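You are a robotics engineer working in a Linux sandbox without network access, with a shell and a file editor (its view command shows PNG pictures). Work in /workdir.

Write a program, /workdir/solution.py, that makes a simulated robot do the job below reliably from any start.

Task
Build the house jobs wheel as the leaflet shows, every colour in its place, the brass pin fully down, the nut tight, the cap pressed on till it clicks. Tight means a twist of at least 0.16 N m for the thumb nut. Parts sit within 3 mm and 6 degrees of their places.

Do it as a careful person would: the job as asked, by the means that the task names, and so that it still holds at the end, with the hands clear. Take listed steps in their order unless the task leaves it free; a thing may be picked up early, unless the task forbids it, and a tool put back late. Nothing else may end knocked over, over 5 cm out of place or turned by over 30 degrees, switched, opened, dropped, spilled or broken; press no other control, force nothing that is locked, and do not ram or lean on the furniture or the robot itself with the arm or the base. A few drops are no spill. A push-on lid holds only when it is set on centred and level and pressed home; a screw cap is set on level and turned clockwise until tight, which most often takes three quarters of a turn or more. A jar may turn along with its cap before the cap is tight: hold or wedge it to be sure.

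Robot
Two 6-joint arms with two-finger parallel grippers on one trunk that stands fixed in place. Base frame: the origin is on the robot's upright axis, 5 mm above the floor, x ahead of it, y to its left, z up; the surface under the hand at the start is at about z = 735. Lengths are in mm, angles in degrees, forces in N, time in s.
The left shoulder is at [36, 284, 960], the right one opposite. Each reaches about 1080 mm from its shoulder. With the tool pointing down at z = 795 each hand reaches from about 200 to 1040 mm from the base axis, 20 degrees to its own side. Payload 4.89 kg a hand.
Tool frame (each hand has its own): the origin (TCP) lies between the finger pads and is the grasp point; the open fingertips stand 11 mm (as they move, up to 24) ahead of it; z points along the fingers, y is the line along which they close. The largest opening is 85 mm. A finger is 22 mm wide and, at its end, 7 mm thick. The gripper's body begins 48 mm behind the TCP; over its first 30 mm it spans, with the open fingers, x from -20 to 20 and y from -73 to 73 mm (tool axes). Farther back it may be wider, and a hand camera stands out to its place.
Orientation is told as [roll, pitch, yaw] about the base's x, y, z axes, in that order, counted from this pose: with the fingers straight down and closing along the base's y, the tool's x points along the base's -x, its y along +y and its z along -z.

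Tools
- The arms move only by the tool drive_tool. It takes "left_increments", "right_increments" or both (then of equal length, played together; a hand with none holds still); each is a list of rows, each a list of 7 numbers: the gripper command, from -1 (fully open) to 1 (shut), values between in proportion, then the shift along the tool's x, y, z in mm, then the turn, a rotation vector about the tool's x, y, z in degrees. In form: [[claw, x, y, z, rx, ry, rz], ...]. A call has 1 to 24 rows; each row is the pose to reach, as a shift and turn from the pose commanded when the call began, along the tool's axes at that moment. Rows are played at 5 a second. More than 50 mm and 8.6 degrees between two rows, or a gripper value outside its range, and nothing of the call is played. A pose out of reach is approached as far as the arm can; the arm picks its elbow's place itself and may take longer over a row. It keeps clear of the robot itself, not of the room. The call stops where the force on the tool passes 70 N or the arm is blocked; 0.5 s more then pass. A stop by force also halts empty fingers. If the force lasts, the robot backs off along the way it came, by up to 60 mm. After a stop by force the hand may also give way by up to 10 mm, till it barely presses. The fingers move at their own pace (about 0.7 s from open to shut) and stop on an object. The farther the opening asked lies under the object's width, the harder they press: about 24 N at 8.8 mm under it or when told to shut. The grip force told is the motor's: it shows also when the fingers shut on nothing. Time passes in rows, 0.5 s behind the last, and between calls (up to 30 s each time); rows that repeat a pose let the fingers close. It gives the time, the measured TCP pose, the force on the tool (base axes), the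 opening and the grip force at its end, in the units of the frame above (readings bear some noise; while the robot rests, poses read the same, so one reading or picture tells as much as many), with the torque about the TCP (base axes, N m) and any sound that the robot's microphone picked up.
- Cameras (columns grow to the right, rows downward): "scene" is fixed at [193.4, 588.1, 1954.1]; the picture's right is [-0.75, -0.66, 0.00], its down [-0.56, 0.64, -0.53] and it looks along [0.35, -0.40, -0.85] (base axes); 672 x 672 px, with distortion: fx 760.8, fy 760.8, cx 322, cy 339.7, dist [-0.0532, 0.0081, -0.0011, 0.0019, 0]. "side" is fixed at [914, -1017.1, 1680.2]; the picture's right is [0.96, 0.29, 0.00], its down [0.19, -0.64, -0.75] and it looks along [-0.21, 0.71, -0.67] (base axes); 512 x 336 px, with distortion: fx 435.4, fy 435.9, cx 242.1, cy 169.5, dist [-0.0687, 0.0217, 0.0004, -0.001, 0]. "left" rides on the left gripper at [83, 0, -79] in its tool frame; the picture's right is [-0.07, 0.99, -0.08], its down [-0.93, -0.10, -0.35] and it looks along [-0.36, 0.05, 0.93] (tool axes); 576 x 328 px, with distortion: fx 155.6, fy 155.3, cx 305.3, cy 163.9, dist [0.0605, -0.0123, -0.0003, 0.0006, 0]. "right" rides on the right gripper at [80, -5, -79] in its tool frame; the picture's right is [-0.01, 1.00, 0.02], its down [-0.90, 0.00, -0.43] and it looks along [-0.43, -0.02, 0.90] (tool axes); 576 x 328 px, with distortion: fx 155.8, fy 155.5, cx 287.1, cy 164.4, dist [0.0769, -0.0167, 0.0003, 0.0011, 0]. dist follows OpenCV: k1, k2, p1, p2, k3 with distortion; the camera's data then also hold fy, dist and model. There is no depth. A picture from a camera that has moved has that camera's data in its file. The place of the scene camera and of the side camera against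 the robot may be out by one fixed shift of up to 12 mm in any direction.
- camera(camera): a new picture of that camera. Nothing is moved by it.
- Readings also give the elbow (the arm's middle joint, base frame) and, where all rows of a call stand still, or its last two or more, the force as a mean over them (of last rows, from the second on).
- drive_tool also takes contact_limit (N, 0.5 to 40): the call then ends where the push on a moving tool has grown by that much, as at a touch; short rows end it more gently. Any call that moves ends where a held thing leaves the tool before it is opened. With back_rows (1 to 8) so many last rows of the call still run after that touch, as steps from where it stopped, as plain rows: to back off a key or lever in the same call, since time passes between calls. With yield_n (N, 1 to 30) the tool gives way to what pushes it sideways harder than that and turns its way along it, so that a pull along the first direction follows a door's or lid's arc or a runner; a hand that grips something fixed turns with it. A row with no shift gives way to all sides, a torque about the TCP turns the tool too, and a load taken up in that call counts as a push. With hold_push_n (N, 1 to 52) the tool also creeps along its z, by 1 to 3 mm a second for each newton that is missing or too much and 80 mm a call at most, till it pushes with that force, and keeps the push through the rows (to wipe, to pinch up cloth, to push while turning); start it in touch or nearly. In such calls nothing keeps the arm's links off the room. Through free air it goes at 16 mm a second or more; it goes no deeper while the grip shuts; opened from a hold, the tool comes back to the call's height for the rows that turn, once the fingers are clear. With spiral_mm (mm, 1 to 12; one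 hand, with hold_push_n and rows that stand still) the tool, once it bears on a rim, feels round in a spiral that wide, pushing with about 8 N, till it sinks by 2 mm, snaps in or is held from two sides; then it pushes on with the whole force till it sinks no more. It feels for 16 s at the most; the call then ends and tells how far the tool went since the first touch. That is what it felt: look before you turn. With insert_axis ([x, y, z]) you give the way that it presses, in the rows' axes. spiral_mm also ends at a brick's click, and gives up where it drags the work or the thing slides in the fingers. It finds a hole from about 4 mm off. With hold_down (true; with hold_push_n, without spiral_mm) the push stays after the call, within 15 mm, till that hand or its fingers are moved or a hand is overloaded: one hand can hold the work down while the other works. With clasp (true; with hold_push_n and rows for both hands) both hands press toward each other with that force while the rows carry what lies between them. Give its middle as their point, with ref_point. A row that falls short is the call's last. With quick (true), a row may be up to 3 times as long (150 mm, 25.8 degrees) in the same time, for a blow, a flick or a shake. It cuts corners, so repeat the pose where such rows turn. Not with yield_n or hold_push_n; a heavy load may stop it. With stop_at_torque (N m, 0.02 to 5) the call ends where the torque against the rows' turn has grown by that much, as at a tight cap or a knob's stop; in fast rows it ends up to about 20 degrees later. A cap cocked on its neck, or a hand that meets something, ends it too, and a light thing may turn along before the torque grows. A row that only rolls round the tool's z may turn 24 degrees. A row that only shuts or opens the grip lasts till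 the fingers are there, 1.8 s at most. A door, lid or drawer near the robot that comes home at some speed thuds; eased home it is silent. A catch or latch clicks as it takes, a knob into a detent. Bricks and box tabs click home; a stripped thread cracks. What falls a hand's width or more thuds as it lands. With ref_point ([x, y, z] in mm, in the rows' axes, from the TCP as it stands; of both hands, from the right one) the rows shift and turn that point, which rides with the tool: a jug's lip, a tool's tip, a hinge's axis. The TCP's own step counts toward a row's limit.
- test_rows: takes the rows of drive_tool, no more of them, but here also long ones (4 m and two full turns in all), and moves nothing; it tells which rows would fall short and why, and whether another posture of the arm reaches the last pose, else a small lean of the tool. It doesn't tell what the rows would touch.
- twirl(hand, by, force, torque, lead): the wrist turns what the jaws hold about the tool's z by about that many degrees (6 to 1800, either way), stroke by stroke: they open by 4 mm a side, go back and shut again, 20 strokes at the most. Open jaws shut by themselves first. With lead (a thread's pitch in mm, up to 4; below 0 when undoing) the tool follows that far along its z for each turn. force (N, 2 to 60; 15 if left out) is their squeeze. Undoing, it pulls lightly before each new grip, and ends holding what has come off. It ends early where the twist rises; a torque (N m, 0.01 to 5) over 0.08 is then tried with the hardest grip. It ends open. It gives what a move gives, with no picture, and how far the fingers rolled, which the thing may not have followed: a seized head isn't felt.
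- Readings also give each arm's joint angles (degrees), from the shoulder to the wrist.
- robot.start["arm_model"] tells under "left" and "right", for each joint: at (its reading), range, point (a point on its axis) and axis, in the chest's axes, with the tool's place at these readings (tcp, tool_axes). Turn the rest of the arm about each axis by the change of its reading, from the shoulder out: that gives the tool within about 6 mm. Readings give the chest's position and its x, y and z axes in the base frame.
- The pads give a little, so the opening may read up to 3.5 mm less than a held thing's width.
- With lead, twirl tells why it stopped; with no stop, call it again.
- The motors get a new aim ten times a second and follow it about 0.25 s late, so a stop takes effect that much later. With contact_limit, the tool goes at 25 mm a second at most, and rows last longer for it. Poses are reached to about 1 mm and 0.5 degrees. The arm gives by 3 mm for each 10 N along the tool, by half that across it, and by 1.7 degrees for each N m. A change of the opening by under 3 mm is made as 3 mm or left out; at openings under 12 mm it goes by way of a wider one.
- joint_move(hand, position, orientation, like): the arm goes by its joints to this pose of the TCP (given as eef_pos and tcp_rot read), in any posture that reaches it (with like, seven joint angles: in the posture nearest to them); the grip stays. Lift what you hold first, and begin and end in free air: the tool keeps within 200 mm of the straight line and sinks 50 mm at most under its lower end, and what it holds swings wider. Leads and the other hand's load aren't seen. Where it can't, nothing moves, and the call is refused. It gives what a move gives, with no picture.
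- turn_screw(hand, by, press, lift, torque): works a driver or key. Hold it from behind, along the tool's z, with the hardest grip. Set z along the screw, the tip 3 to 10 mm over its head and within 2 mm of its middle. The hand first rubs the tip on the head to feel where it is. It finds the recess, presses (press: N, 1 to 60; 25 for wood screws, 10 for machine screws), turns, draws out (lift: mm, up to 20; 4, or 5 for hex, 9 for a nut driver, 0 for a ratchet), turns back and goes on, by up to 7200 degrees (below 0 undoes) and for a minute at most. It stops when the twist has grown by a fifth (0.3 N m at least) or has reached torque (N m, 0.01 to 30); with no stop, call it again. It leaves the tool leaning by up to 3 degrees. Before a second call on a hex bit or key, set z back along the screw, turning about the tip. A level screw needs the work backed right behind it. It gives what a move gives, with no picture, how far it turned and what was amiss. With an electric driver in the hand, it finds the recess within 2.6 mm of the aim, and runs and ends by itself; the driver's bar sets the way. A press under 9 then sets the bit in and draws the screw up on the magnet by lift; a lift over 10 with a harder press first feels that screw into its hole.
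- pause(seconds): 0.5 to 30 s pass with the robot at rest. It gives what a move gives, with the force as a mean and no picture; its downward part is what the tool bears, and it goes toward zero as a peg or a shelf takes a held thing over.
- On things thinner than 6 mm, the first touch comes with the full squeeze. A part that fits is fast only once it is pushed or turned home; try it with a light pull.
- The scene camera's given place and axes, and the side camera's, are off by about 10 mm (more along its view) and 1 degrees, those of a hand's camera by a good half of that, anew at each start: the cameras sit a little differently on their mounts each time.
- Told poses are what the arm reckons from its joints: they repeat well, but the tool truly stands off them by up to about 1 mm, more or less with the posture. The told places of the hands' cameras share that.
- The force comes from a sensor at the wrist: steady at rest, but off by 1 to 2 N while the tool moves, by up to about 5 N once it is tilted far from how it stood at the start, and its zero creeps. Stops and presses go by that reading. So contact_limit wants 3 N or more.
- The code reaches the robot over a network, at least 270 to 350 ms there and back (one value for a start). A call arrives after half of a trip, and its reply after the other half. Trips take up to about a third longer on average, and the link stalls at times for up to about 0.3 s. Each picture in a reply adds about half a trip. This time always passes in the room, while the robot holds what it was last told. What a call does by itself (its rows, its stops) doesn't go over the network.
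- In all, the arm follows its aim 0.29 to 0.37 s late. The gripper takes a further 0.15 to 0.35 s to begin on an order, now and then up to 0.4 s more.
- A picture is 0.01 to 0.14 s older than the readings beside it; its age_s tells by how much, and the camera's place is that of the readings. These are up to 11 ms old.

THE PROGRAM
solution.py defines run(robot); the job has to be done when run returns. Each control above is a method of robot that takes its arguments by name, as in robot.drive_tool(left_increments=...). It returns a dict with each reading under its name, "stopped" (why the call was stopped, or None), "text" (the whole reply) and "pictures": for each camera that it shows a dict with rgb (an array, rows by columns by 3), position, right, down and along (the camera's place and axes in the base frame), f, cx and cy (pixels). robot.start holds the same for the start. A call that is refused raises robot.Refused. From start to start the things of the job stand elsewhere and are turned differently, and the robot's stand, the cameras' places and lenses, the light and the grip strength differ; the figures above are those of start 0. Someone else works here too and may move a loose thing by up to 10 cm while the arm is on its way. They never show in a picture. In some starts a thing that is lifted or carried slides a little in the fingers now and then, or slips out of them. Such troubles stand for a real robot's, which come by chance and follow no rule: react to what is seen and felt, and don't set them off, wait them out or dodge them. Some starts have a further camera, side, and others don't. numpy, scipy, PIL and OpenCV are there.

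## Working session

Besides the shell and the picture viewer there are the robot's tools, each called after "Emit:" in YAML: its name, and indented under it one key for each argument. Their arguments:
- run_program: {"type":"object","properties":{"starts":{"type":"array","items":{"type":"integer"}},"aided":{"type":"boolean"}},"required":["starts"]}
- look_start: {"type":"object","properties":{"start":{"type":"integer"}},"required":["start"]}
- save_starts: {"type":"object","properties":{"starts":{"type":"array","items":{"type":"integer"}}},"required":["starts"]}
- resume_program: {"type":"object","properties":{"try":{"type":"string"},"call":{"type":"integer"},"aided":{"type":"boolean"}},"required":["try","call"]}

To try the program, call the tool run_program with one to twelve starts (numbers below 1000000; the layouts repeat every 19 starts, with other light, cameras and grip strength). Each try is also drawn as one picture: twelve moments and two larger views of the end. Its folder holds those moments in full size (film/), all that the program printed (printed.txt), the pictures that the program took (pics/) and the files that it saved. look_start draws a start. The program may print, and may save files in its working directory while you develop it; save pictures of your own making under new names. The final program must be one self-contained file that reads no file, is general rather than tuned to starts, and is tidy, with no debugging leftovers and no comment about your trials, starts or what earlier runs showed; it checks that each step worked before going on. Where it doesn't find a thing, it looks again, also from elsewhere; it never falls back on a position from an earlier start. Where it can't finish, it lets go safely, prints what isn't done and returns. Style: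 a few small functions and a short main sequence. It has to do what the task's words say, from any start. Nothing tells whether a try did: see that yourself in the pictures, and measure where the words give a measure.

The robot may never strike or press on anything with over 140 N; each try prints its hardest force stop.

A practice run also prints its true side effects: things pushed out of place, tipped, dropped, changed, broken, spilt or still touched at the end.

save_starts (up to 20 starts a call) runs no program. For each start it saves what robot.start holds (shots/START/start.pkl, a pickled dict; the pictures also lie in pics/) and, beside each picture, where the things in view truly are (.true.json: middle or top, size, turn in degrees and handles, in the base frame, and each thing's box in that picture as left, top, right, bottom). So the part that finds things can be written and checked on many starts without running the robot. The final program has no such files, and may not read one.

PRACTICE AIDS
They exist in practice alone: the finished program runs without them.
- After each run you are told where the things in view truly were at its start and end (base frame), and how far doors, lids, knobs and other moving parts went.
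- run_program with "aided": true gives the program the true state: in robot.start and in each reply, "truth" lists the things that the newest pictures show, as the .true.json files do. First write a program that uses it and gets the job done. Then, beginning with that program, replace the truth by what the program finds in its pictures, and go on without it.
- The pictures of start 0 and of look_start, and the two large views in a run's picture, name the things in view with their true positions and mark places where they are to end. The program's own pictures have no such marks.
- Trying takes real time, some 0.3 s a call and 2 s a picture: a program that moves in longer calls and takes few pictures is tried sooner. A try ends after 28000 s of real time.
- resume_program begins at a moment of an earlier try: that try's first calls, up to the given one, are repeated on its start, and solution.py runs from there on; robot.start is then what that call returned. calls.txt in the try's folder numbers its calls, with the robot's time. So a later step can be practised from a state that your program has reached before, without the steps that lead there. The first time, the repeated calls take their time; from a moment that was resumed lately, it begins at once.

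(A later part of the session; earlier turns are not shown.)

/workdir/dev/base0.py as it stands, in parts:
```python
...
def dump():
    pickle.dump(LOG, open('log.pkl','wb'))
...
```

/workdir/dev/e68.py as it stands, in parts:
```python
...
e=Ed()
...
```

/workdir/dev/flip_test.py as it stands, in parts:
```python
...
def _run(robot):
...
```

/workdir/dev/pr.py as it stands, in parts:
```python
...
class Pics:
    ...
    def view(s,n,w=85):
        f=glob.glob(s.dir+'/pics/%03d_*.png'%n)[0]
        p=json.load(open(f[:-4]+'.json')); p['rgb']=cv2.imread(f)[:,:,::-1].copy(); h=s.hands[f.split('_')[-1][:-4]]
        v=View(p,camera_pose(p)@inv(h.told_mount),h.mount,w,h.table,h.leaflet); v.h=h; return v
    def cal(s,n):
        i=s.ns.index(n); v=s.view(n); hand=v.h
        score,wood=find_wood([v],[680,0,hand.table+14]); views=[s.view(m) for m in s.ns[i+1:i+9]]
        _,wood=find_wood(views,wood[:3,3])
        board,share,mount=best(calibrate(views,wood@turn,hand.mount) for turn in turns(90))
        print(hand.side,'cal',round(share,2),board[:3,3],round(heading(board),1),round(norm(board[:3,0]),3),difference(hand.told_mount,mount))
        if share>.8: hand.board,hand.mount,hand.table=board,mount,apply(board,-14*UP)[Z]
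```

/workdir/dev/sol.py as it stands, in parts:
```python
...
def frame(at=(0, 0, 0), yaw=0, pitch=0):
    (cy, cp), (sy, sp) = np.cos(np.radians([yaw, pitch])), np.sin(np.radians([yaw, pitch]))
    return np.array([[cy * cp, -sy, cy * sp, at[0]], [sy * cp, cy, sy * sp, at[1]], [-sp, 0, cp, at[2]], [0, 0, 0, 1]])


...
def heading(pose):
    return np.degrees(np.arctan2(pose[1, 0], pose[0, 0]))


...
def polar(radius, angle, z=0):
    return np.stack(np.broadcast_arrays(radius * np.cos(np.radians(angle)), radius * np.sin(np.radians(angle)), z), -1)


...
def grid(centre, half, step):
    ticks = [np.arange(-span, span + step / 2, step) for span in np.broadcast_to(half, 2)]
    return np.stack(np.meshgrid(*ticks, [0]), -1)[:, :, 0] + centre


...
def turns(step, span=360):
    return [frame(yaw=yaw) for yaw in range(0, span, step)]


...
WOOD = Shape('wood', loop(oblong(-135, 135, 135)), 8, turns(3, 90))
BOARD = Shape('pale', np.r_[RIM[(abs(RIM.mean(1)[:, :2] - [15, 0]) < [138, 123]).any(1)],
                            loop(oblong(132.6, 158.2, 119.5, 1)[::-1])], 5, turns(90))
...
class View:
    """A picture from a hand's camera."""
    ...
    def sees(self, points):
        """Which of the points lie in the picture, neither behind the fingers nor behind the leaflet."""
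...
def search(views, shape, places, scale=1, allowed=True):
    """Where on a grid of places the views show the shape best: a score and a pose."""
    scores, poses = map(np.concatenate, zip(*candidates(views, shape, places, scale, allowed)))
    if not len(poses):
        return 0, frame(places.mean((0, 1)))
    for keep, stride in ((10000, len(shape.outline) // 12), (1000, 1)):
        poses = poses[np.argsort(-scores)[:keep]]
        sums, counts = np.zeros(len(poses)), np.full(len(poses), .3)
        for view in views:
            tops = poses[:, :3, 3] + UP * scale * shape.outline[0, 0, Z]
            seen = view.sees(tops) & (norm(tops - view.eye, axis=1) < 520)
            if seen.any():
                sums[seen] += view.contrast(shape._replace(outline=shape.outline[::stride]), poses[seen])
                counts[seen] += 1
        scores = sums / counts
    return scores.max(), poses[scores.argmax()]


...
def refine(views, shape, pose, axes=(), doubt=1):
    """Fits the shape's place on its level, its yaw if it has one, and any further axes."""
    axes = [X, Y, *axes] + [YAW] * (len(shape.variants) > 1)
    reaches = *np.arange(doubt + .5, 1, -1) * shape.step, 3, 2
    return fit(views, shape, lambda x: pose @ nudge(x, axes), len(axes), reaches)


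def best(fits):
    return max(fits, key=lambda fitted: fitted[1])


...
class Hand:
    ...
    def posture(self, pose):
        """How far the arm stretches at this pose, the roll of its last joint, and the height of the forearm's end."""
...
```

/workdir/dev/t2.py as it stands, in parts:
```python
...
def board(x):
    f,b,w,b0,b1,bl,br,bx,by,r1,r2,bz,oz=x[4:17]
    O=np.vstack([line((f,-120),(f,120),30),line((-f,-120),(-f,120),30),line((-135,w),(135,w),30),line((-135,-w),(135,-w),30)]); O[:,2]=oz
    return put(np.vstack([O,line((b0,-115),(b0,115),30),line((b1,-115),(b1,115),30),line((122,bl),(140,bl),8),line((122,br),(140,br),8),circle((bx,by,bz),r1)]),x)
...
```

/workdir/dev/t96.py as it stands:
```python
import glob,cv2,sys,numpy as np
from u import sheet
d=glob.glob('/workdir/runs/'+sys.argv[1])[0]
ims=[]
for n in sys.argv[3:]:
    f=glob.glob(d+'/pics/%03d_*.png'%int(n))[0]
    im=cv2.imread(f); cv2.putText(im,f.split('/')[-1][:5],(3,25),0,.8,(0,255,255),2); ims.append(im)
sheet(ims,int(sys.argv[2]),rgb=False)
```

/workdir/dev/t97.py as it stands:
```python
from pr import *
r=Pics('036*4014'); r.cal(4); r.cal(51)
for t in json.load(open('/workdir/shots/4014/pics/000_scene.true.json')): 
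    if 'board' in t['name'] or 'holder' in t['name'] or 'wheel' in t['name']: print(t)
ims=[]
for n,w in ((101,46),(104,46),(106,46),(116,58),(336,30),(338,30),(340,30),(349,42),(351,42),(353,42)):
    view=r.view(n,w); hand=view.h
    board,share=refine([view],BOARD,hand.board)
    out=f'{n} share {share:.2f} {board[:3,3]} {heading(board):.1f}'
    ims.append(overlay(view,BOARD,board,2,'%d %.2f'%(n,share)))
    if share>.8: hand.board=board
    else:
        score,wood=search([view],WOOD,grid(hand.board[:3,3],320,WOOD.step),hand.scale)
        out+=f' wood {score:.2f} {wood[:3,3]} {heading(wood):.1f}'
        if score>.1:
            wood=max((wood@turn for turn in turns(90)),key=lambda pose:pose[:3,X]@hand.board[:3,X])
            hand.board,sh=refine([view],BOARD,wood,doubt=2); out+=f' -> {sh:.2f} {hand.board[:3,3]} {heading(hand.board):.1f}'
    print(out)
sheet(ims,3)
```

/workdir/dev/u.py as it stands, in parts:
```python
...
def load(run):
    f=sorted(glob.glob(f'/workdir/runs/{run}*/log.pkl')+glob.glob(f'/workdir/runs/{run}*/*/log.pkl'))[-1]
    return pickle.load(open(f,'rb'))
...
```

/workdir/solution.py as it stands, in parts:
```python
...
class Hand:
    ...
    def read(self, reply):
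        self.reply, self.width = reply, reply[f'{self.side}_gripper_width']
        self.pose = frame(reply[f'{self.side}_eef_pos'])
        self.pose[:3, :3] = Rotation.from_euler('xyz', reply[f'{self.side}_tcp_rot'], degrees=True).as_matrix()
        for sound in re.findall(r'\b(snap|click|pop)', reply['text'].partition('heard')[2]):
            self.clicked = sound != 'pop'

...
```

View /workdir/v/a.png

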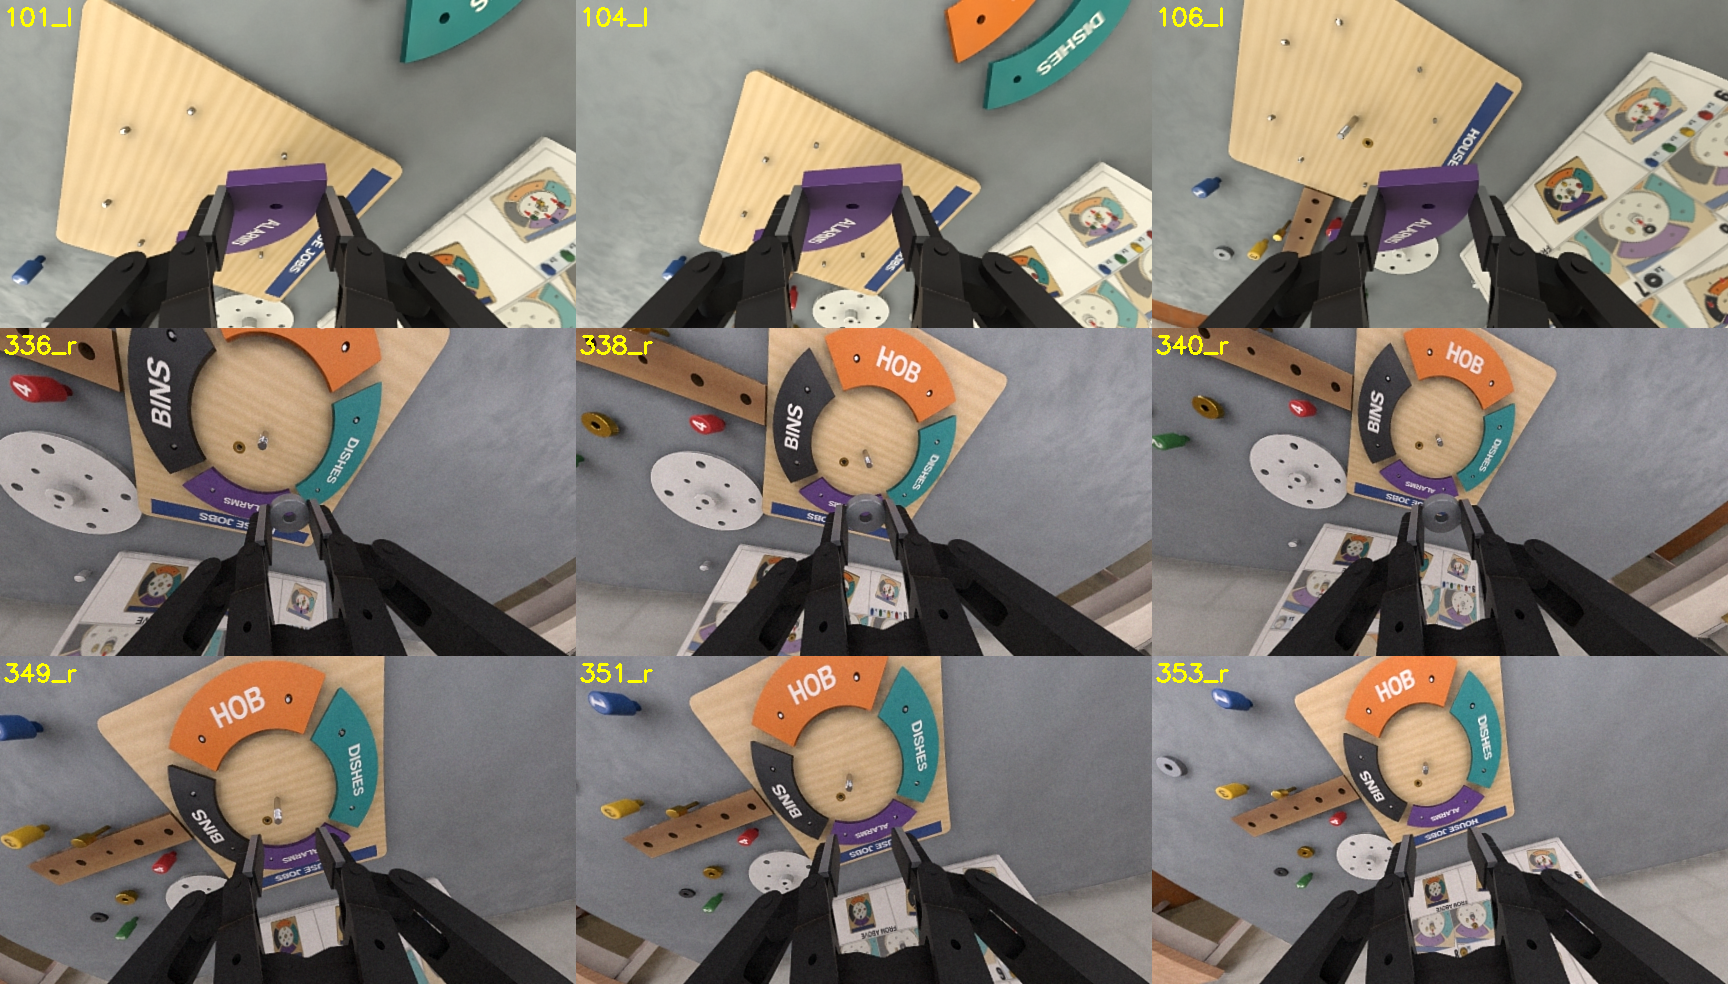

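```bash
cd /workdir/dev; sed -i '3,4d' t97.py; python t97.py
```

```text
right cal 0.98 [638.83  73.63 746.8 ] -4.5 1.063 [ 0.98  5.52  6.08 -0.07  0.25  0.44]
left cal 0.94 [638.93  73.45 746.74] -4.5 1.063 [ 5.15  5.68  1.3   0.07  0.02 -0.17]
101 share 0.03 [638.71  89.24 746.74] -9.2 wood 0.53 [574.93  25.45 746.74] 0.0 -> 0.88 [579.58  26.52 746.74] -0.4
104 share 0.92 [573.81  24.05 746.74] 0.0
106 share 0.69 [573.73  24.23 746.74] 0.1 wood 0.41 [573.81  24.05 746.74] 0.0 -> 0.69 [573.73  24.23 746.74] 0.1
116 share 1.00 [573.39  24.58 746.74] -0.0
336 share 0.16 [642.33  73.23 746.8 ] -5.1 wood 0.37 [614.83  25.63 746.8 ] 0.0 -> 0.57 [606.71  24.54 746.8 ] 0.1
338 share 0.51 [606.56  24.33 746.8 ] 0.1 wood 0.41 [614.71  24.54 746.8 ] 0.0 -> 0.55 [606.29  24.38 746.8 ] 0.2
340 share 0.50 [598.88  24.32 746.8 ] 0.1 wood 0.39 [574.29  24.38 746.8 ] 0.0 -> 0.86 [573.6   24.28 746.8 ] 0.1
349 share 1.00 [573.46  24.05 746.8 ] 0.1
351 share 1.00 [573.42  24.3  746.8 ] 0.2
353 share 0.98 [573.36  24.4  746.8 ] 0.2
```

View /workdir/v/a.png

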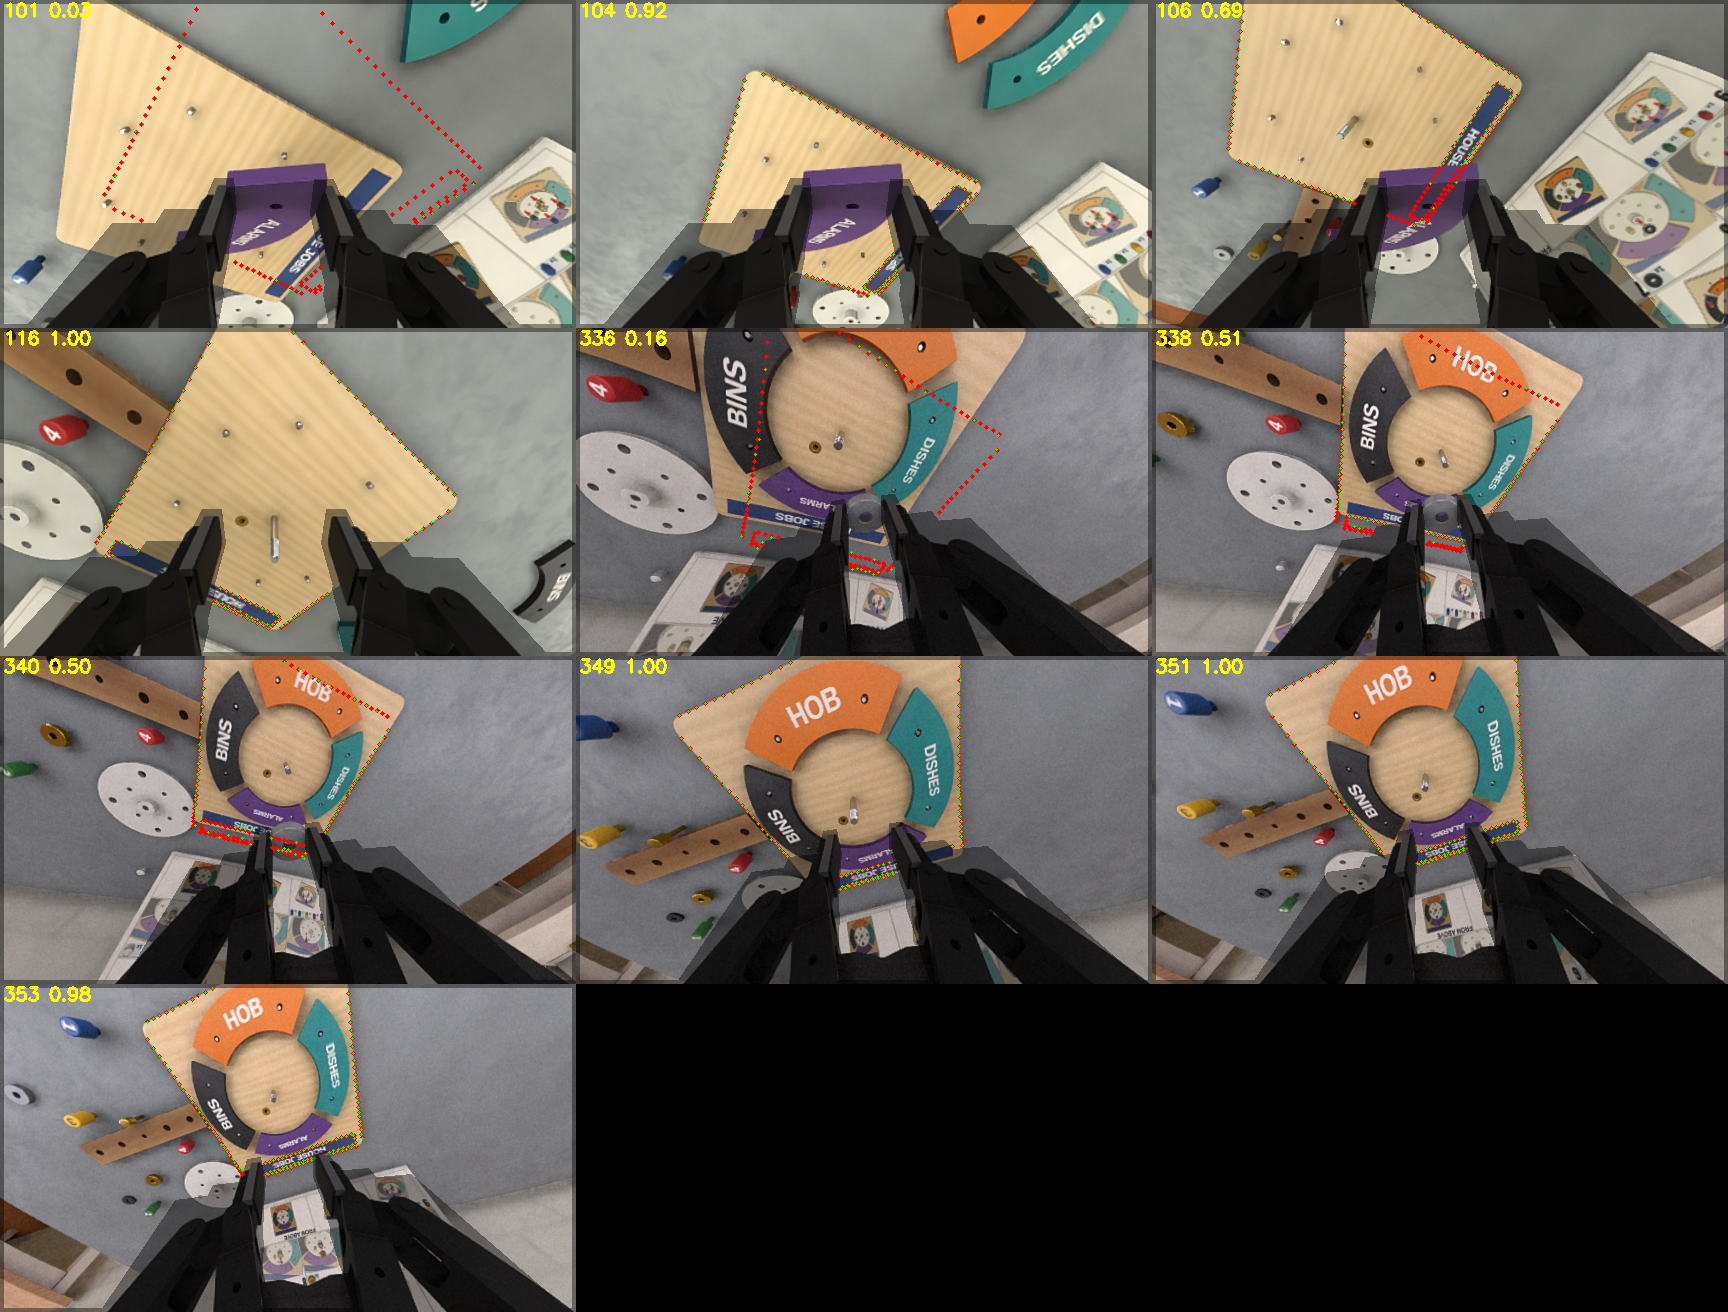

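```bash
cd /workdir/dev; python t96.py '036*4014' 3 106 113 116 118 152 154 178 181 185 205 207 209; sed -n 98,112p ../runs/036*4014/calls.txt
```

```text
98 196.6 s drive_tool
99 196.9 s camera
100 198.9 s drive_tool
101 199.2 s camera
102 202.0 s drive_tool
103 202.3 s camera
104 204.8 s drive_tool
105 205.1 s camera
106 208.3 s drive_tool
107 208.6 s camera
108 210.6 s drive_tool
109 214.6 s drive_tool
110 214.9 s camera
111 217.7 s drive_tool
112 218.0 s camera
```

View /workdir/v/a.png

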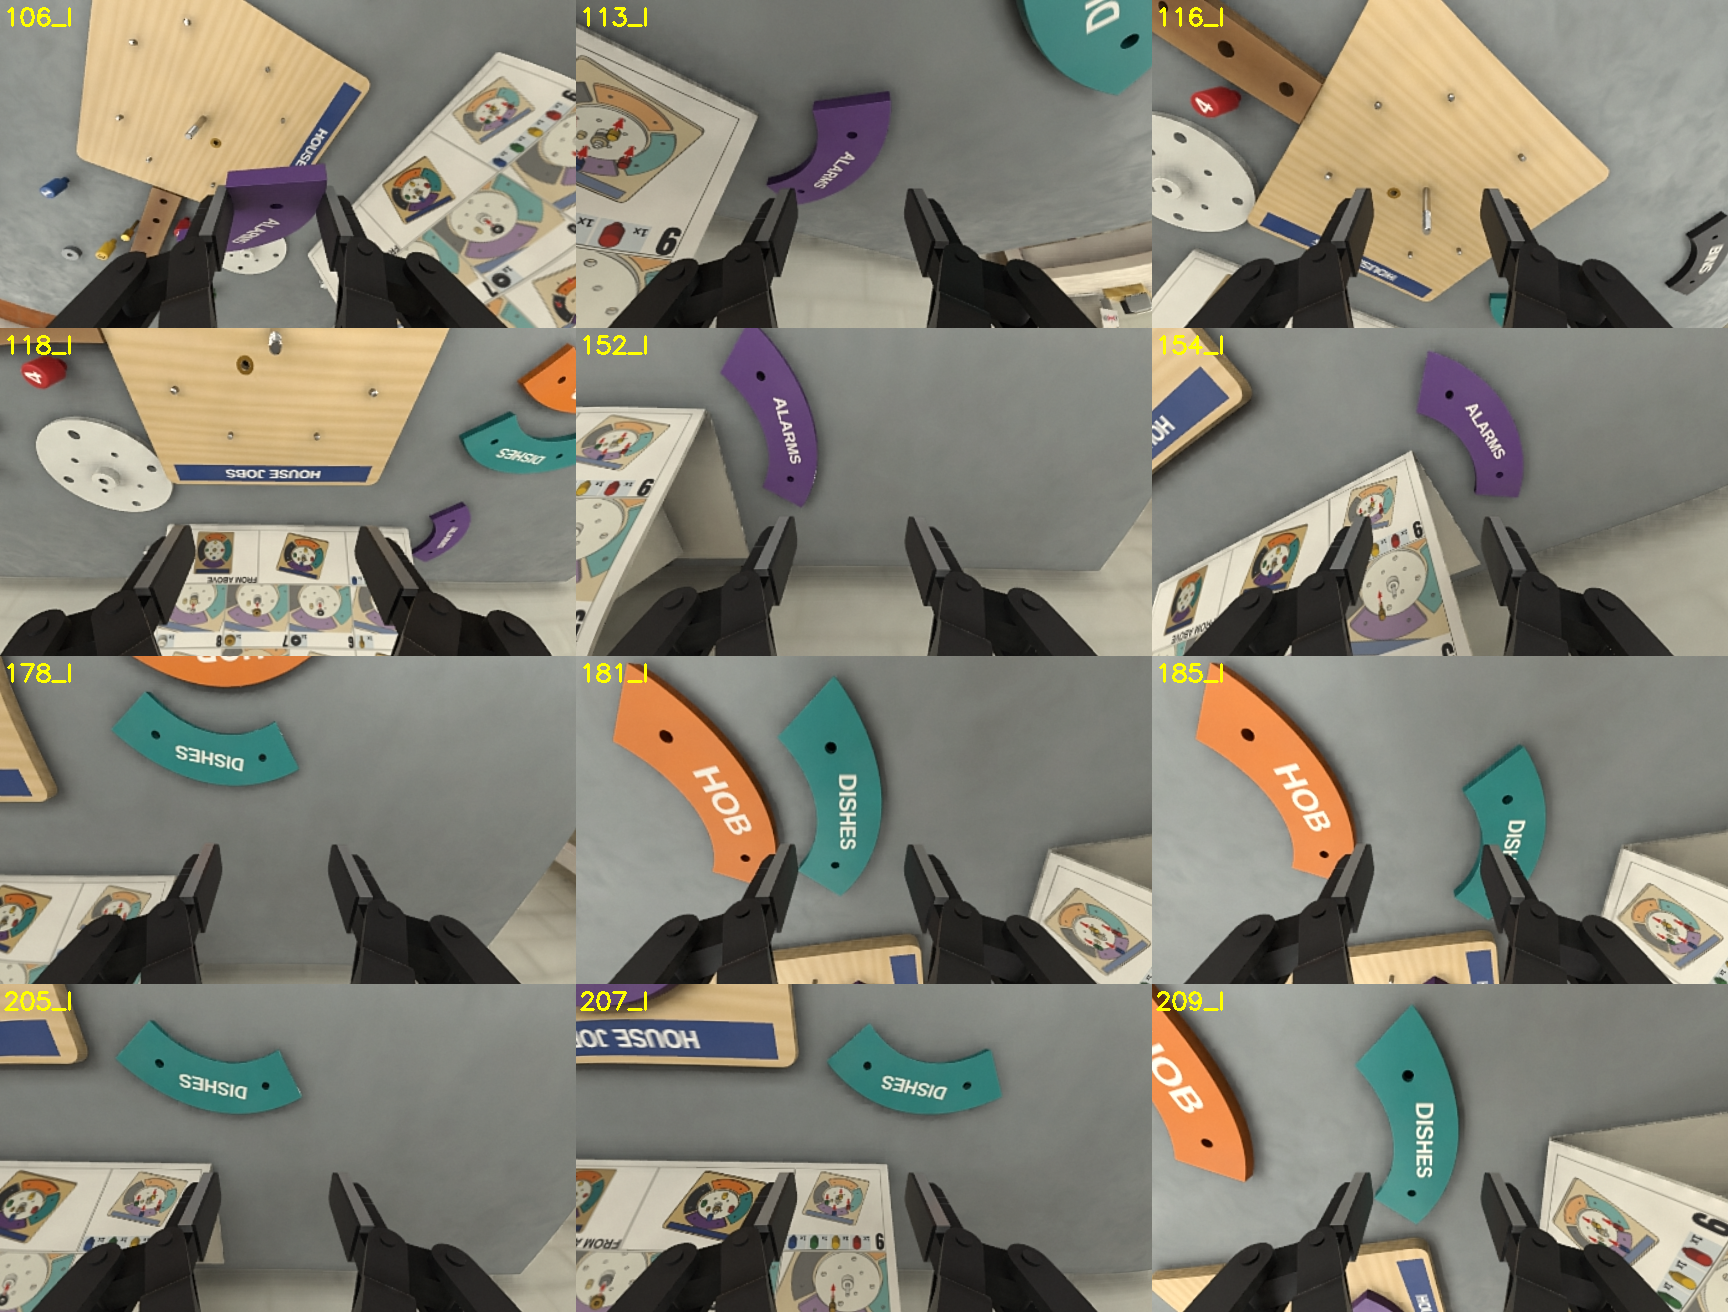

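```bash
cd /workdir/dev; cat > t98.py <<'E'
from pr import *
r=Pics('036*4014'); r.cal(4); r.cal(51)
for n in (95,101,104,106,113,116,157,163,165,336,338,340,347,349,351,353):
    v=r.view(n); print(n,v.hand[:3,3],'%.1f'%heading(v.hand),v.hand[:3,2],v.h.posture(v.hand),v.lens['age_s'])
E
python t98.py; grep -n "camera" ../runs/036*4014/calls.txt | sed -n 36,46p; sed -n 76,96p ../runs/036*4014/calls.txt
```

```text
right cal 0.98 [638.83  73.63 746.8 ] -4.5 1.063 [ 0.98  5.52  6.08 -0.07  0.25  0.44]
left cal 0.94 [638.93  73.45 746.74] -4.5 1.063 [ 5.15  5.68  1.3   0.07  0.02 -0.17]
95 [823.04 312.21 813.79] 38.2 [-0.33 -0.26  0.91] (np.float64(598.6204724746844), np.float64(39.04991694452929), np.float64(268.52630762088586)) 0.023
101 [605.72 140.84 876.61] -62.3 [-0.01 -0.01  1.  ] (np.float64(523.0809012773395), np.float64(-46.880036094327494), np.float64(386.1434807175074)) 0.035
104 [544.88 168.29 916.6 ] -62.7 [ 0. -0.  1.] (np.float64(475.3119824397704), np.float64(-48.61759589791009), np.float64(426.8586078572987)) 0.023
106 [650.13  85.28 966.01] -62.7 [0. 0. 1.] (np.float64(617.9690800981896), np.float64(-43.965259182521145), np.float64(476.0707735569142)) 0.045
113 [822.25 311.29 812.71] 38.2 [-0.33 -0.26  0.91] (np.float64(597.6588186424847), np.float64(39.0801379881447), np.float64(267.09794249912613)) 0.023
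116 [515.73 -22.79 877.22] 38.4 [-0. -0.  1.] (np.float64(546.2814727236083), np.float64(71.11764514007079), np.float64(387.33981308091666)) 0.04
157 [822.86 312.6  813.44] 39.0 [-0.33 -0.27  0.91] (np.float64(599.8993388229497), np.float64(40.00370784267926), np.float64(268.63243509600204)) 0.038
163 [533.26  88.38 876.68] -57.8 [-0. -0.  1.] (np.float64(490.26684706121284), np.float64(-35.3835332513098), np.float64(386.8362094035185)) 0.029
165 [665.27  83.85 792.35] -57.6 [-0.22  0.36  0.91] (np.float64(496.9489592872703), np.float64(-42.64946998361613), np.float64(249.15274823750622)) 0.02
336 [604.48  57.97 877.76] 25.5 [-0.  0.  1.] (np.float64(633.204493185184), np.float64(-5.724245602030318), np.float64(387.65366515613493)) 0.036
338 [584.82  14.48 916.65] 25.5 [-0.  0.  1.] (np.float64(602.5450932644657), np.float64(-3.467217488574125), np.float64(426.5494760103419)) 0.031
340 [598.83  21.23 966.95] 25.8 [-0. -0.  1.] (np.float64(634.8125406313516), np.float64(-2.952572689926178), np.float64(476.8365496786413)) 0.025
347 [ 437.6  -362.93  811.62] -14.7 [0. 0. 1.] (np.float64(276.96215765118274), np.float64(-3.869298645329251), np.float64(321.9216962214506)) 0.021
349 [567.25  33.79 877.1 ] -14.7 [0. 0. 1.] (np.float64(590.7658145576339), np.float64(-45.75123203849018), np.float64(387.325024562815)) 0.039
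351 [590.84  30.33 917.02] -15.1 [-0.  0.  1.] (np.float64(617.1436717667484), np.float64(-44.94687821714046), np.float64(427.0441179842627)) 0.037
353 [598.82  26.64 967.01] -15.1 [-0.  0.  1.] (np.float64(638.5352648895021), np.float64(-44.34722291121909), np.float64(477.02898704590973)) 0.032
74:74 146.2 s camera
76:76 151.4 s camera
81:81 164.9 s camera
83:83 167.1 s camera
85:85 169.7 s camera
91:91 183.2 s camera
93:93 188.1 s camera
95:95 191.2 s camera
97:97 194.2 s camera
99:99 196.9 s camera
101:101 199.2 s camera
76 151.4 s camera
77 153.1 s drive_tool
78 156.5 s drive_tool
79 159.2 s drive_tool
80 164.6 s drive_tool
81 164.9 s camera
82 166.8 s drive_tool
83 167.1 s camera
84 169.4 s drive_tool
85 169.7 s camera
86 171.4 s drive_tool
87 177.1 s drive_tool
88 179.7 s drive_tool
89 181.3 s drive_tool
90 182.8 s drive_tool
91 183.2 s camera
92 187.8 s drive_tool
93 188.1 s camera
94 190.9 s drive_tool
95 191.2 s camera
96 193.9 s drive_tool
```

```bash
cd /workdir/dev; nproc; free -g | head -2; ls -d ../runs/03[023]*/calls.pkl | wc -l; sed -n '/^def log/,$p' sol.py; cat mk.sh; grep -n "def see_board" -A24 sol.py
```

```text
2
               total        used        free      shared  buff/cache   available
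Mem:               3           0           3           0           0           3
12
def log(*words):
    pass


def check(*words):
    pass
cd /workdir/dev && cat sol.py tail.py > ../solution.py && echo "$1" >> ../solution.py && python -c "import ast;ast.parse(open('../solution.py').read())" && (python -m pyflakes sol.py 2>/dev/null; true)
768:def see_board(hand, yaw, load=None):
769-    """Looks at the board with the hand at this yaw, past the points of its load, and notes where the board now is."""
770-    for height in (TRAVEL - 10, TRAVEL + 30, TRAVEL + 80):
771-        back = np.clip(175 * hand.scale - (height + 85) * np.tan(hand.rear), 80, 155)
772-        hand.go(hand.safe(frame(hand.board[:3, 3], yaw) @ frame([80 - back, 0, height])))
773-        view = hand.look()
774-        if load is not None:
775-            view.hide(apply(view.hand, load))
776-        board, share = refine([view], BOARD, hand.board)
777-        log('board', share, difference(hand.board, board)[[X, Y, YAW]])
778-        if share > .8:
779-            hand.board = board
780-            return view
781-        score, wood = search([view], WOOD, grid(hand.board[:3, 3], 320, WOOD.step), hand.scale)
782-        if score > .1:
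783-            wood = max((wood @ turn for turn in turns(90)), key=lambda pose: pose[:3, X] @ hand.board[:3, X])
784-            hand.board = refine([view], BOARD, wood, doubt=2)[0]
785-    raise Trouble('the board was lost from sight')
786-
787-
788-def sits(bench, name, seat, contrast=0):
789-    """Whether a part is seen on its seat with at least this contrast and, if it is a large one, all the way down."""
790-    hand, shape = bench.hand, PARTS[name].shapes[0]
791-    hand.follow([raised(hand.aim, 55)])
792-    views = [hand.look(), see_board(hand, heading(hand.aim))]
```

```bash
cd /workdir/dev; ls -d ../runs/*/calls.pkl | sed 's/.*runs\///;s/\/calls.pkl//' | tr '\n' ' '; echo; cat tail.py; grep -h " board " ../runs/03*/log.txt ../runs/02[5-9]*/log.txt | awk '{print $4}' | sort -n | awk '{a[NR]=$1} END{print NR; for(i=1;i<=60;i++) printf "%s ",a[i]}'; echo; grep " board 0\.[0-7]" ../runs/03*/log.txt ../runs/02[0-9]*/log.txt | cut -c9-120 | head -70
```

```text
009_start0 009_start21 009_start23 010_start0 010_start2 010_start4 010_start5 010_start6 010_start9 011_start0 011_start2 011_start21 011_start4 011_start5 011_start9 013_start1 013_start11 013_start15 013_start3 013_start5 013_start6 013_start7 013_start8 014_start1 014_start10 014_start11 014_start16 014_start17 014_start5 014_start6 014_start8 015_start11 015_start12 015_start14 015_start18 015_start2 015_start4 015_start5 015_start9 016_start38 016_start41 016_start43 016_start45 016_start46 016_start48 016_start51 016_start54 016_start55 016_start72 017_start46 017_start54 017_start55 018_start46 018_start54 018_start55 018_start56 019_start55 019_start57 019_start58 019_start59 019_start60 019_start61 019_start62 019_start63 019_start64 019_start65 019_start66 019_start67 020_start57 020_start59 020_start60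 020_start62 020_start65 020_start66 021_start57 021_start59 021_start60 021_start62 021_start65 022_start68 022_start69 022_start70 022_start71 022_start73 022_start75 022_start81 022_start91 023_start100 023_start101 023_start102 023_start103 023_start104 023_start105 023_start106 023_start107 023_start108 023_start109 023_start110 023_start111 024_start101 024_start112 024_start113 024_start114 024_start115 024_start116 025_start113 025_start116 025_start117 025_start118 025_start119 025_start120 028_start2004 029_start2010 030_start2013 030_start2014 030_start2015 030_start2016 030_start2017 030_start2018 030_start2019 030_start2020 030_start2021 030_start2022 030_start2023 030_start2024 031_start2015 034_start2040 035_start2040 


# ======== debugging wrapper
import pickle as _pickle, time as _time, traceback as _tb
np.set_printoptions(precision=2, suppress=True, linewidth=200)
_run, _S = run, dict(truth=[], name='', clock=0, n=0)
_LOG = []
_NAME = {'teal plate': 'dishes plate', 'black plate': 'bins plate', 'orange plate': 'hob plate', 'purple plate': 'alarms plate', 'spacer': 'spacer', 'wheel': 'rota wheel', 'pin': 'stop pin', 'washer': 'washer', 'nut': 'thumb nut', 'cap': 'end cap'}
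def _fmt(w):
    if isinstance(w, (float, np.floating)): return '%.2f' % w
    if isinstance(w, tuple): return '(' + ' '.join(map(_fmt, w)) + ')'
    return str(w)
def log(*words):
    if words[0] == '=====': _S['name'] = words[1]
    _LOG.append('%4d %5.0f ' % (_S['n'], _S['clock']) + ' '.join(map(_fmt, words)))
def check(what, pose):
    c = apply(pose, dict(cap=15, peg=34).get(_S["name"].split()[-1], PARTS[_S["name"]].height) / 2 * UP + [-10.3 * ('plate' in _S['name']), 0, 0])
    T = [t for t in _S['truth'] if t['name'] == _NAME.get(_S['name'], 'room peg')]
    if T:
        t = min(T, key=lambda t: norm(t['centre'] - c)); log('  truth-' + what, t['centre'] - c, t['centre'], 'yaw', t['yaw'], 'tilt', t['tilt'])
Trouble.__init__ = lambda s, text: log('TROUBLE', text)
class _Robot:
    def __init__(s, robot):
        s.r, s.start, s.Refused, s.calls = robot, robot.start, robot.Refused, []
    def __getattr__(s, name):
        def call(**k):
            side = 'left' if 'left_increments' in k or k.get('hand') == 'left' else 'right'
            r = getattr(s.r, name)(**k); _S['n'] += 1
            keep = dict(r)
            if name == 'camera':
                _S['truth'] = r.get('truth') or []
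                keep['pictures'] = {c: {**p, 'rgb': cv2.imencode('.png', p['rgb'])[1]} for c, p in r['pictures'].items()}
            else:
                _S['clock'] = r['clock']
                ex = [l for l in r['text'].split('\n') if not l.startswith(('left', 'right', 'chest', 'clock')) or 'out of reach' in l]
                if ex or 'hold_push_n' in k:
                    log('    >', side[0], *[f'{a[:6]}={b}' for a, b in k.items() if 'incr' not in a and 'axis' not in a], r[side + '_eef_pos'], 'F', r[side + '_ft_force'], 'Tz', r[side + '_torque'][2], 'w', r[side + '_gripper_width'], ' | '.join(x.split(';')[0] for x in ex).replace("the force on the tool changed by as much as was asked", 'CONTACT').replace(f' ({side} hand)', '').replace(f'the {side} tool went since the first touch', 'went')[:150])
            s.calls.append((name, k, keep)); return r
        return call
def run(robot):
    t0 = _time.time(); w = _Robot(robot)
    try: _run(w)
    except Exception: print(_tb.format_exc()[-900:])
    _pickle.dump((robot.start, w.calls), open('calls.pkl', 'wb')); open('log.txt', 'w').write('\n'.join(_LOG) + '\n')
    print('real', round(_time.time() - t0), 'clock', _S['clock'], 'troubles', sum('TROUBLE' in l for l in _LOG), 'drops', sum('left the tool' in l and '>' in l for l in _LOG), 'spirals', sum('spiral' in l for l in _LOG), 'snap', sum('snap' in l for l in _LOG))
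452
0.95 0.95 0.95 0.96 0.96 0.97 0.97 0.97 0.97 0.98 0.98 0.98 0.98 0.98 0.98 0.98 0.98 0.98 0.98 0.98 0.98 0.98 0.98 0.98 0.98 0.98 0.98 0.98 0.98 0.99 0.99 0.99 0.99 0.99 0.99 0.99 0.99 0.99 0.99 0.99 0.99 0.99 0.99 0.99 0.99 0.99 0.99 0.99 0.99 0.99 0.99 0.99 0.99 0.99 0.99 0.99 0.99 0.99 0.99 0.99 
```

```bash
cd /workdir/dev; mkdir -p bv; cat > t99.py <<'E'
# replay recorded runs with their own program and keep the views of see_board
import sys,glob,pickle,cv2,numpy as np,os,types,time
for d in sorted(sum((glob.glob('/workdir/runs/'+g) for g in sys.argv[1:]),[])):
    t0=time.time()
    start,calls=pickle.load(open(d+'/calls.pkl','rb'))
    m=types.ModuleType('m'); exec(open(d+'/solution.py').read(),m.__dict__)
    class End(BaseException): pass
    class R:
        Refused=KeyError
        def __init__(s): s.start=start; s.i=0
        def __getattr__(s,name):
            def call(**k):
                if s.i>=len(calls) or calls[s.i][0]!=name: raise End()
                r=dict(calls[s.i][2]); s.i+=1
                if name=='camera': r['pictures']={c:{**p,'rgb':cv2.imdecode(p['rgb'],1)} for c,p in r['pictures'].items()}
                return r
            return call
    r=R(); out=[]; sb=m.see_board
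    def hook(hand,yaw,load=None):
        v=sb(hand,yaw,load)
        out.append(dict(n=r.i,name=m._S['name'],load=load is not None,pic={**v.lens,'rgb':cv2.imencode('.png',v.lens['rgb'])[1]},hand=v.hand,mount=v.mount,clear=cv2.imencode('.png',v.clear)[1],w=hand.width,table=hand.table,leaflet=hand.leaflet,board=hand.board))
        return v
    m.see_board=hook
    try: m._run(r)
    except End: pass
    print(d[-12:],r.i,len(calls),len(out),round(time.time()-t0),flush=True)
    pickle.dump(out,open('bv/'+os.path.basename(d)+'.pkl','wb'))
E
export OMP_NUM_THREADS=1 OPENBLAS_NUM_THREADS=1; (python t99.py '030_start201[3-8]' > o0.txt 2>&1 &  python t99.py '030_start2019' '030_start202*' > o1.txt 2>&1; wait); cat o0.txt o1.txt
```

```text
30_start2013 448 448 24 74
30_start2014 483 483 23 69
Not done: washer, nut, cap, blue peg, green peg, yellow peg, red peg (the washer was not found).
30_start2015 446 446 14 173
30_start2016 495 495 24 70
30_start2017 446 446 24 65
30_start2018 428 428 23 65
30_start2019 451 451 24 79
30_start2020 442 442 26 66
30_start2021 561 561 24 83
30_start2022 432 432 24 66
30_start2023 438 438 23 72
30_start2024 451 451 24 69
```

```bash
cd /workdir/dev; cat > t100.py <<'E'
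from pr import *
import time
def load(f):
    for o in pickle.load(open(f,'rb')):
        v=View({**o['pic'],'rgb':cv2.imdecode(o['pic']['rgb'],1)},o['hand'],o['mount'],o['w'],o['table'],o['leaflet']); v.clear=cv2.imdecode(o['clear'],0)
        yield o,v
def old(view,board):
    scale=norm(board[:3,0])
    score,wood=search([view],WOOD,grid(board[:3,3],320,WOOD.step),scale)
    if score<=.1: return board
    wood=max((wood@turn for turn in turns(90)),key=lambda pose:pose[:3,X]@board[:3,X])
    return refine([view],BOARD,wood,doubt=2)[0]
def multi(view,board):
    scale=norm(board[:3,0])
    score,wood=search([view],WOOD,grid(board[:3,3],320,WOOD.step),scale)
    if score<=.1: return board
    wood=max((wood@turn for turn in turns(90)),key=lambda pose:pose[:3,X]@board[:3,X])
    return best(refine([view],BOARD,wood@frame(s),doubt=2) for s in grid(0,32,32).reshape(-1,3))[0]
def whole(view,board):
    scale=norm(board[:3,0])
    shape=BOARD._replace(colour='wood',variants=[frame(yaw=heading(board)+y) for y in range(-36,37,2)])
    score,wood=search([view],shape,grid(board[:3,3],320,shape.step),scale)
    if score<=.1: return board
    return refine([view],BOARD,wood,doubt=2)[0]
if __name__=='__main__':
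  rng=np.random.default_rng(0); M=[globals()[m] for m in sys.argv[2:]]; bad={m.__name__:0 for m in M}; T={m.__name__:0 for m in M}; N=0
  for f in sorted(glob.glob('bv/'+sys.argv[1])):
    for o,v in load(f):
        B=o['board']; guess=B@frame(polar(rng.uniform(30,100),rng.uniform(0,360)),rng.uniform(-20,20)); N+=1
        for m in M:
            t=time.time(); e=inv(B)@m(v,guess); T[m.__name__]+=time.time()-t
            if norm(e[:2,3])>6 or abs(heading(e))>2: bad[m.__name__]+=1; print(f[-8:-4],o['n'],o['name'],o['load'],m.__name__,e[:2,3],round(heading(e)),flush=True)
  print(N,bad,{k:round(t/N,2) for k,t in T.items()})
E
export OMP_NUM_THREADS=1 OPENBLAS_NUM_THREADS=1; (python t100.py '*201[3-8]*' old multi whole > o0.txt 2>&1 &  python t100.py '*202?.*' old multi whole > o1.txt 2>&1; wait); tail -n 45 o0.txt o1.txt
```

```text
==> o0.txt <==
2016 81 teal plate True multi [ 0.05 38.73] 0
2016 81 teal plate True whole [ 0.07 90.36] 0
2016 103 purple plate True old [-89.5    0.09] 0
2016 103 purple plate True multi [-89.5    0.09] 0
2016 103 purple plate True whole [-89.32   0.09] 0
2016 125 orange plate True old [ 0.1  90.05] 0
2016 125 orange plate True multi [ 0.1  90.05] 0
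2016 125 orange plate True whole [ 0.07 70.06] 0
2016 146 black plate True old [-55.93   0.01] 0
2016 146 black plate True multi [-55.93   0.01] 0
2016 146 black plate True whole [-55.95   0.02] 0
2016 190 wheel True old [68.83 42.34] -4
2016 190 wheel True multi [68.83 42.34] -4
2016 190 wheel True whole [68.83 42.34] -4
2017 81 purple plate True old [ 42.8  -41.46] -17
2017 81 purple plate True multi [ 42.8  -41.46] -17
2017 81 purple plate True whole [  0.03 103.57] 0
2017 103 teal plate True old [ 15.18 -50.32] -11
2017 103 teal plate True multi [ 15.18 -50.32] -11
2017 103 teal plate True whole [ 15.18 -50.32] -11
2017 124 orange plate True old [-31.59  20.91] -20
2017 124 orange plate True multi [-31.59  20.91] -20
2017 124 orange plate True whole [ 0.03 89.55] 0
2017 145 black plate True old [   5.9  -202.03] -29
2017 145 black plate True multi [ -30.58 -183.89] -28
2017 145 black plate True whole [ 34.25 -71.49] 19
2017 187 wheel True old [-21.56  76.12] 11
2017 187 wheel True multi [-21.56  76.12] 11
2017 187 wheel True whole [-21.56  76.12] 11
2018 82 purple plate True old [-50.28  58.63] -7
2018 82 purple plate True multi [-50.28  58.63] -7
2018 82 purple plate True whole [ 0.1 90.1] 0
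2018 103 teal plate True old [16.41 27.1 ] 15
2018 103 teal plate True multi [16.41 27.1 ] 15
2018 103 teal plate True whole [16.41 27.1 ] 15
2018 125 orange plate True old [68.84  5.26] 9
2018 125 orange plate True multi [68.84  5.26] 9
2018 125 orange plate True whole [ 0.04 75.48] 0
2018 147 black plate True old [ 0.79 35.15] 3
2018 147 black plate True multi [ 0.79 35.15] 3
2018 147 black plate True whole [ 0.79 35.15] 3
2018 191 wheel True old [-50.73  78.04] -10
2018 191 wheel True multi [-50.73  78.04] -10
2018 191 wheel True whole [-50.73  78.04] -10
132 {'old': 32, 'multi': 28, 'whole': 31} {'old': 0.09, 'multi': 0.29, 'whole': 0.14}

==> o1.txt <==
2021 315 wheel True old [ -6.15 -31.39] -19
2021 315 wheel True multi [ -6.15 -31.39] -19
2021 315 wheel True whole [ -6.15 -31.39] -19
2022 102 teal plate True old [-88.14   0.  ] 0
2022 102 teal plate True multi [-88.14   0.  ] 0
2022 102 teal plate True whole [-88.38   0.02] 0
2022 124 orange plate True old [ 0.08 90.42] 0
2022 124 orange plate True multi [ 0.08 90.42] 0
2022 124 orange plate True whole [ 0.05 69.38] 0
2022 145 black plate True old [-54.58   0.03] 0
2022 145 black plate True whole [-55.18   0.04] 0
2022 188 wheel True old [ 1.62 90.23] -14
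2022 188 wheel True multi [ 1.62 90.23] -14
2022 188 wheel True whole [ 1.62 90.23] -14
2023 93 teal plate True old [  0.06 103.66] 0
2023 93 teal plate True multi [ 0.05 67.6 ] 0
2023 93 teal plate True whole [ 0.06 76.14] 0
2023 114 purple plate True old [-98.2    0.08] 0
2023 114 purple plate True multi [-71.37   0.04] 0
2023 114 purple plate True whole [-31.98  70.22] 8
2023 136 orange plate True old [-32.11 -17.33] -12
2023 136 orange plate True multi [-32.11 -17.33] -12
2023 136 orange plate True whole [-32.11 -17.33] -12
2023 157 black plate True old [90.12 -0.02] 0
2023 157 black plate True multi [64.88  0.01] 0
2023 157 black plate True whole [41.66 -9.86] 12
2023 201 wheel True old [ 19.39 -97.68] -1
2023 201 wheel True multi [ 19.39 -97.68] -1
2023 201 wheel True whole [ 19.39 -97.68] -1
2024 108 teal plate True old [-38.4  -87.29] 13
2024 108 teal plate True multi [-38.4  -87.29] 13
2024 108 teal plate True whole [-38.4  -87.29] 13
2024 129 orange plate True old [ -0.06 -82.81] 0
2024 129 orange plate True multi [ -0.01 -48.1 ] 0
2024 129 orange plate True whole [ -0.03 -75.21] 0
2024 149 black plate True old [-78.89   0.04] 0
2024 149 black plate True multi [-47.15   0.  ] 0
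2024 149 black plate True whole [-66.66   0.05] 0
2024 192 wheel True old [ 51.43 -37.95] -17
2024 192 wheel True multi [ 51.43 -37.95] -17
2024 192 wheel True whole [ 51.43 -37.95] -17
2024 213 pin True old [31.38  0.02] 0
2024 213 pin True whole [31.34  0.02] 0
2024 381 red peg True old [31.43  0.01] 0
121 {'old': 31, 'multi': 24, 'whole': 32} {'old': 0.09, 'multi': 0.3, 'whole': 0.14}
```

```bash
cd /workdir/dev; cp sol.py sol_v10b.py; python - <<'E'
s=open('sol.py').read()
a="            seen = view.sees(tops) & (norm(tops - view.eye, axis=1) < 520)\n"
b="            seen = (view.sees(tops) | (len(views) == 1)) & (norm(tops - view.eye, axis=1) < 520)\n"
assert a in s; open('sol.py','w').write(s.replace(a,b))
E
export OMP_NUM_THREADS=1 OPENBLAS_NUM_THREADS=1; (python t100.py '*201[3-9]*' old multi whole > o0.txt 2>&1 &  python t100.py '*202?.*' old multi whole > o1.txt 2>&1; wait); tail -n 45 o0.txt o1.txt
```

```text
==> o0.txt <==
2013 356 blue peg True old [31.53 -0.01] 0
2015 229 wheel True old [-40.11  91.21] -13
2015 229 wheel True multi [-40.11  91.21] -13
2016 190 wheel True whole [-231.16   -7.41] 3
2017 187 wheel True old [-21.56  76.12] 11
2017 187 wheel True multi [-21.56  76.12] 11
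2017 187 wheel True whole [-21.56  76.12] 11
2018 147 black plate True whole [-32.09  -0.01] 0
2018 191 wheel True whole [-50.73  78.04] -10
2019 120 teal plate True whole [36.62  1.13] -7
2019 151 orange plate False old [31.5  -0.03] 0
156 {'old': 4, 'multi': 2, 'whole': 5} {'old': 0.1, 'multi': 0.31, 'whole': 0.15}

==> o1.txt <==
2020 187 wheel True old [-59.91  50.25] -15
2020 187 wheel True multi [-59.91  50.25] -15
2020 187 wheel True whole [-59.91  50.25] -15
2022 188 wheel True whole [ 1.62 90.23] -14
2024 192 wheel True whole [ 51.43 -37.95] -17
121 {'old': 1, 'multi': 1, 'whole': 3} {'old': 0.1, 'multi': 0.32, 'whole': 0.15}
```

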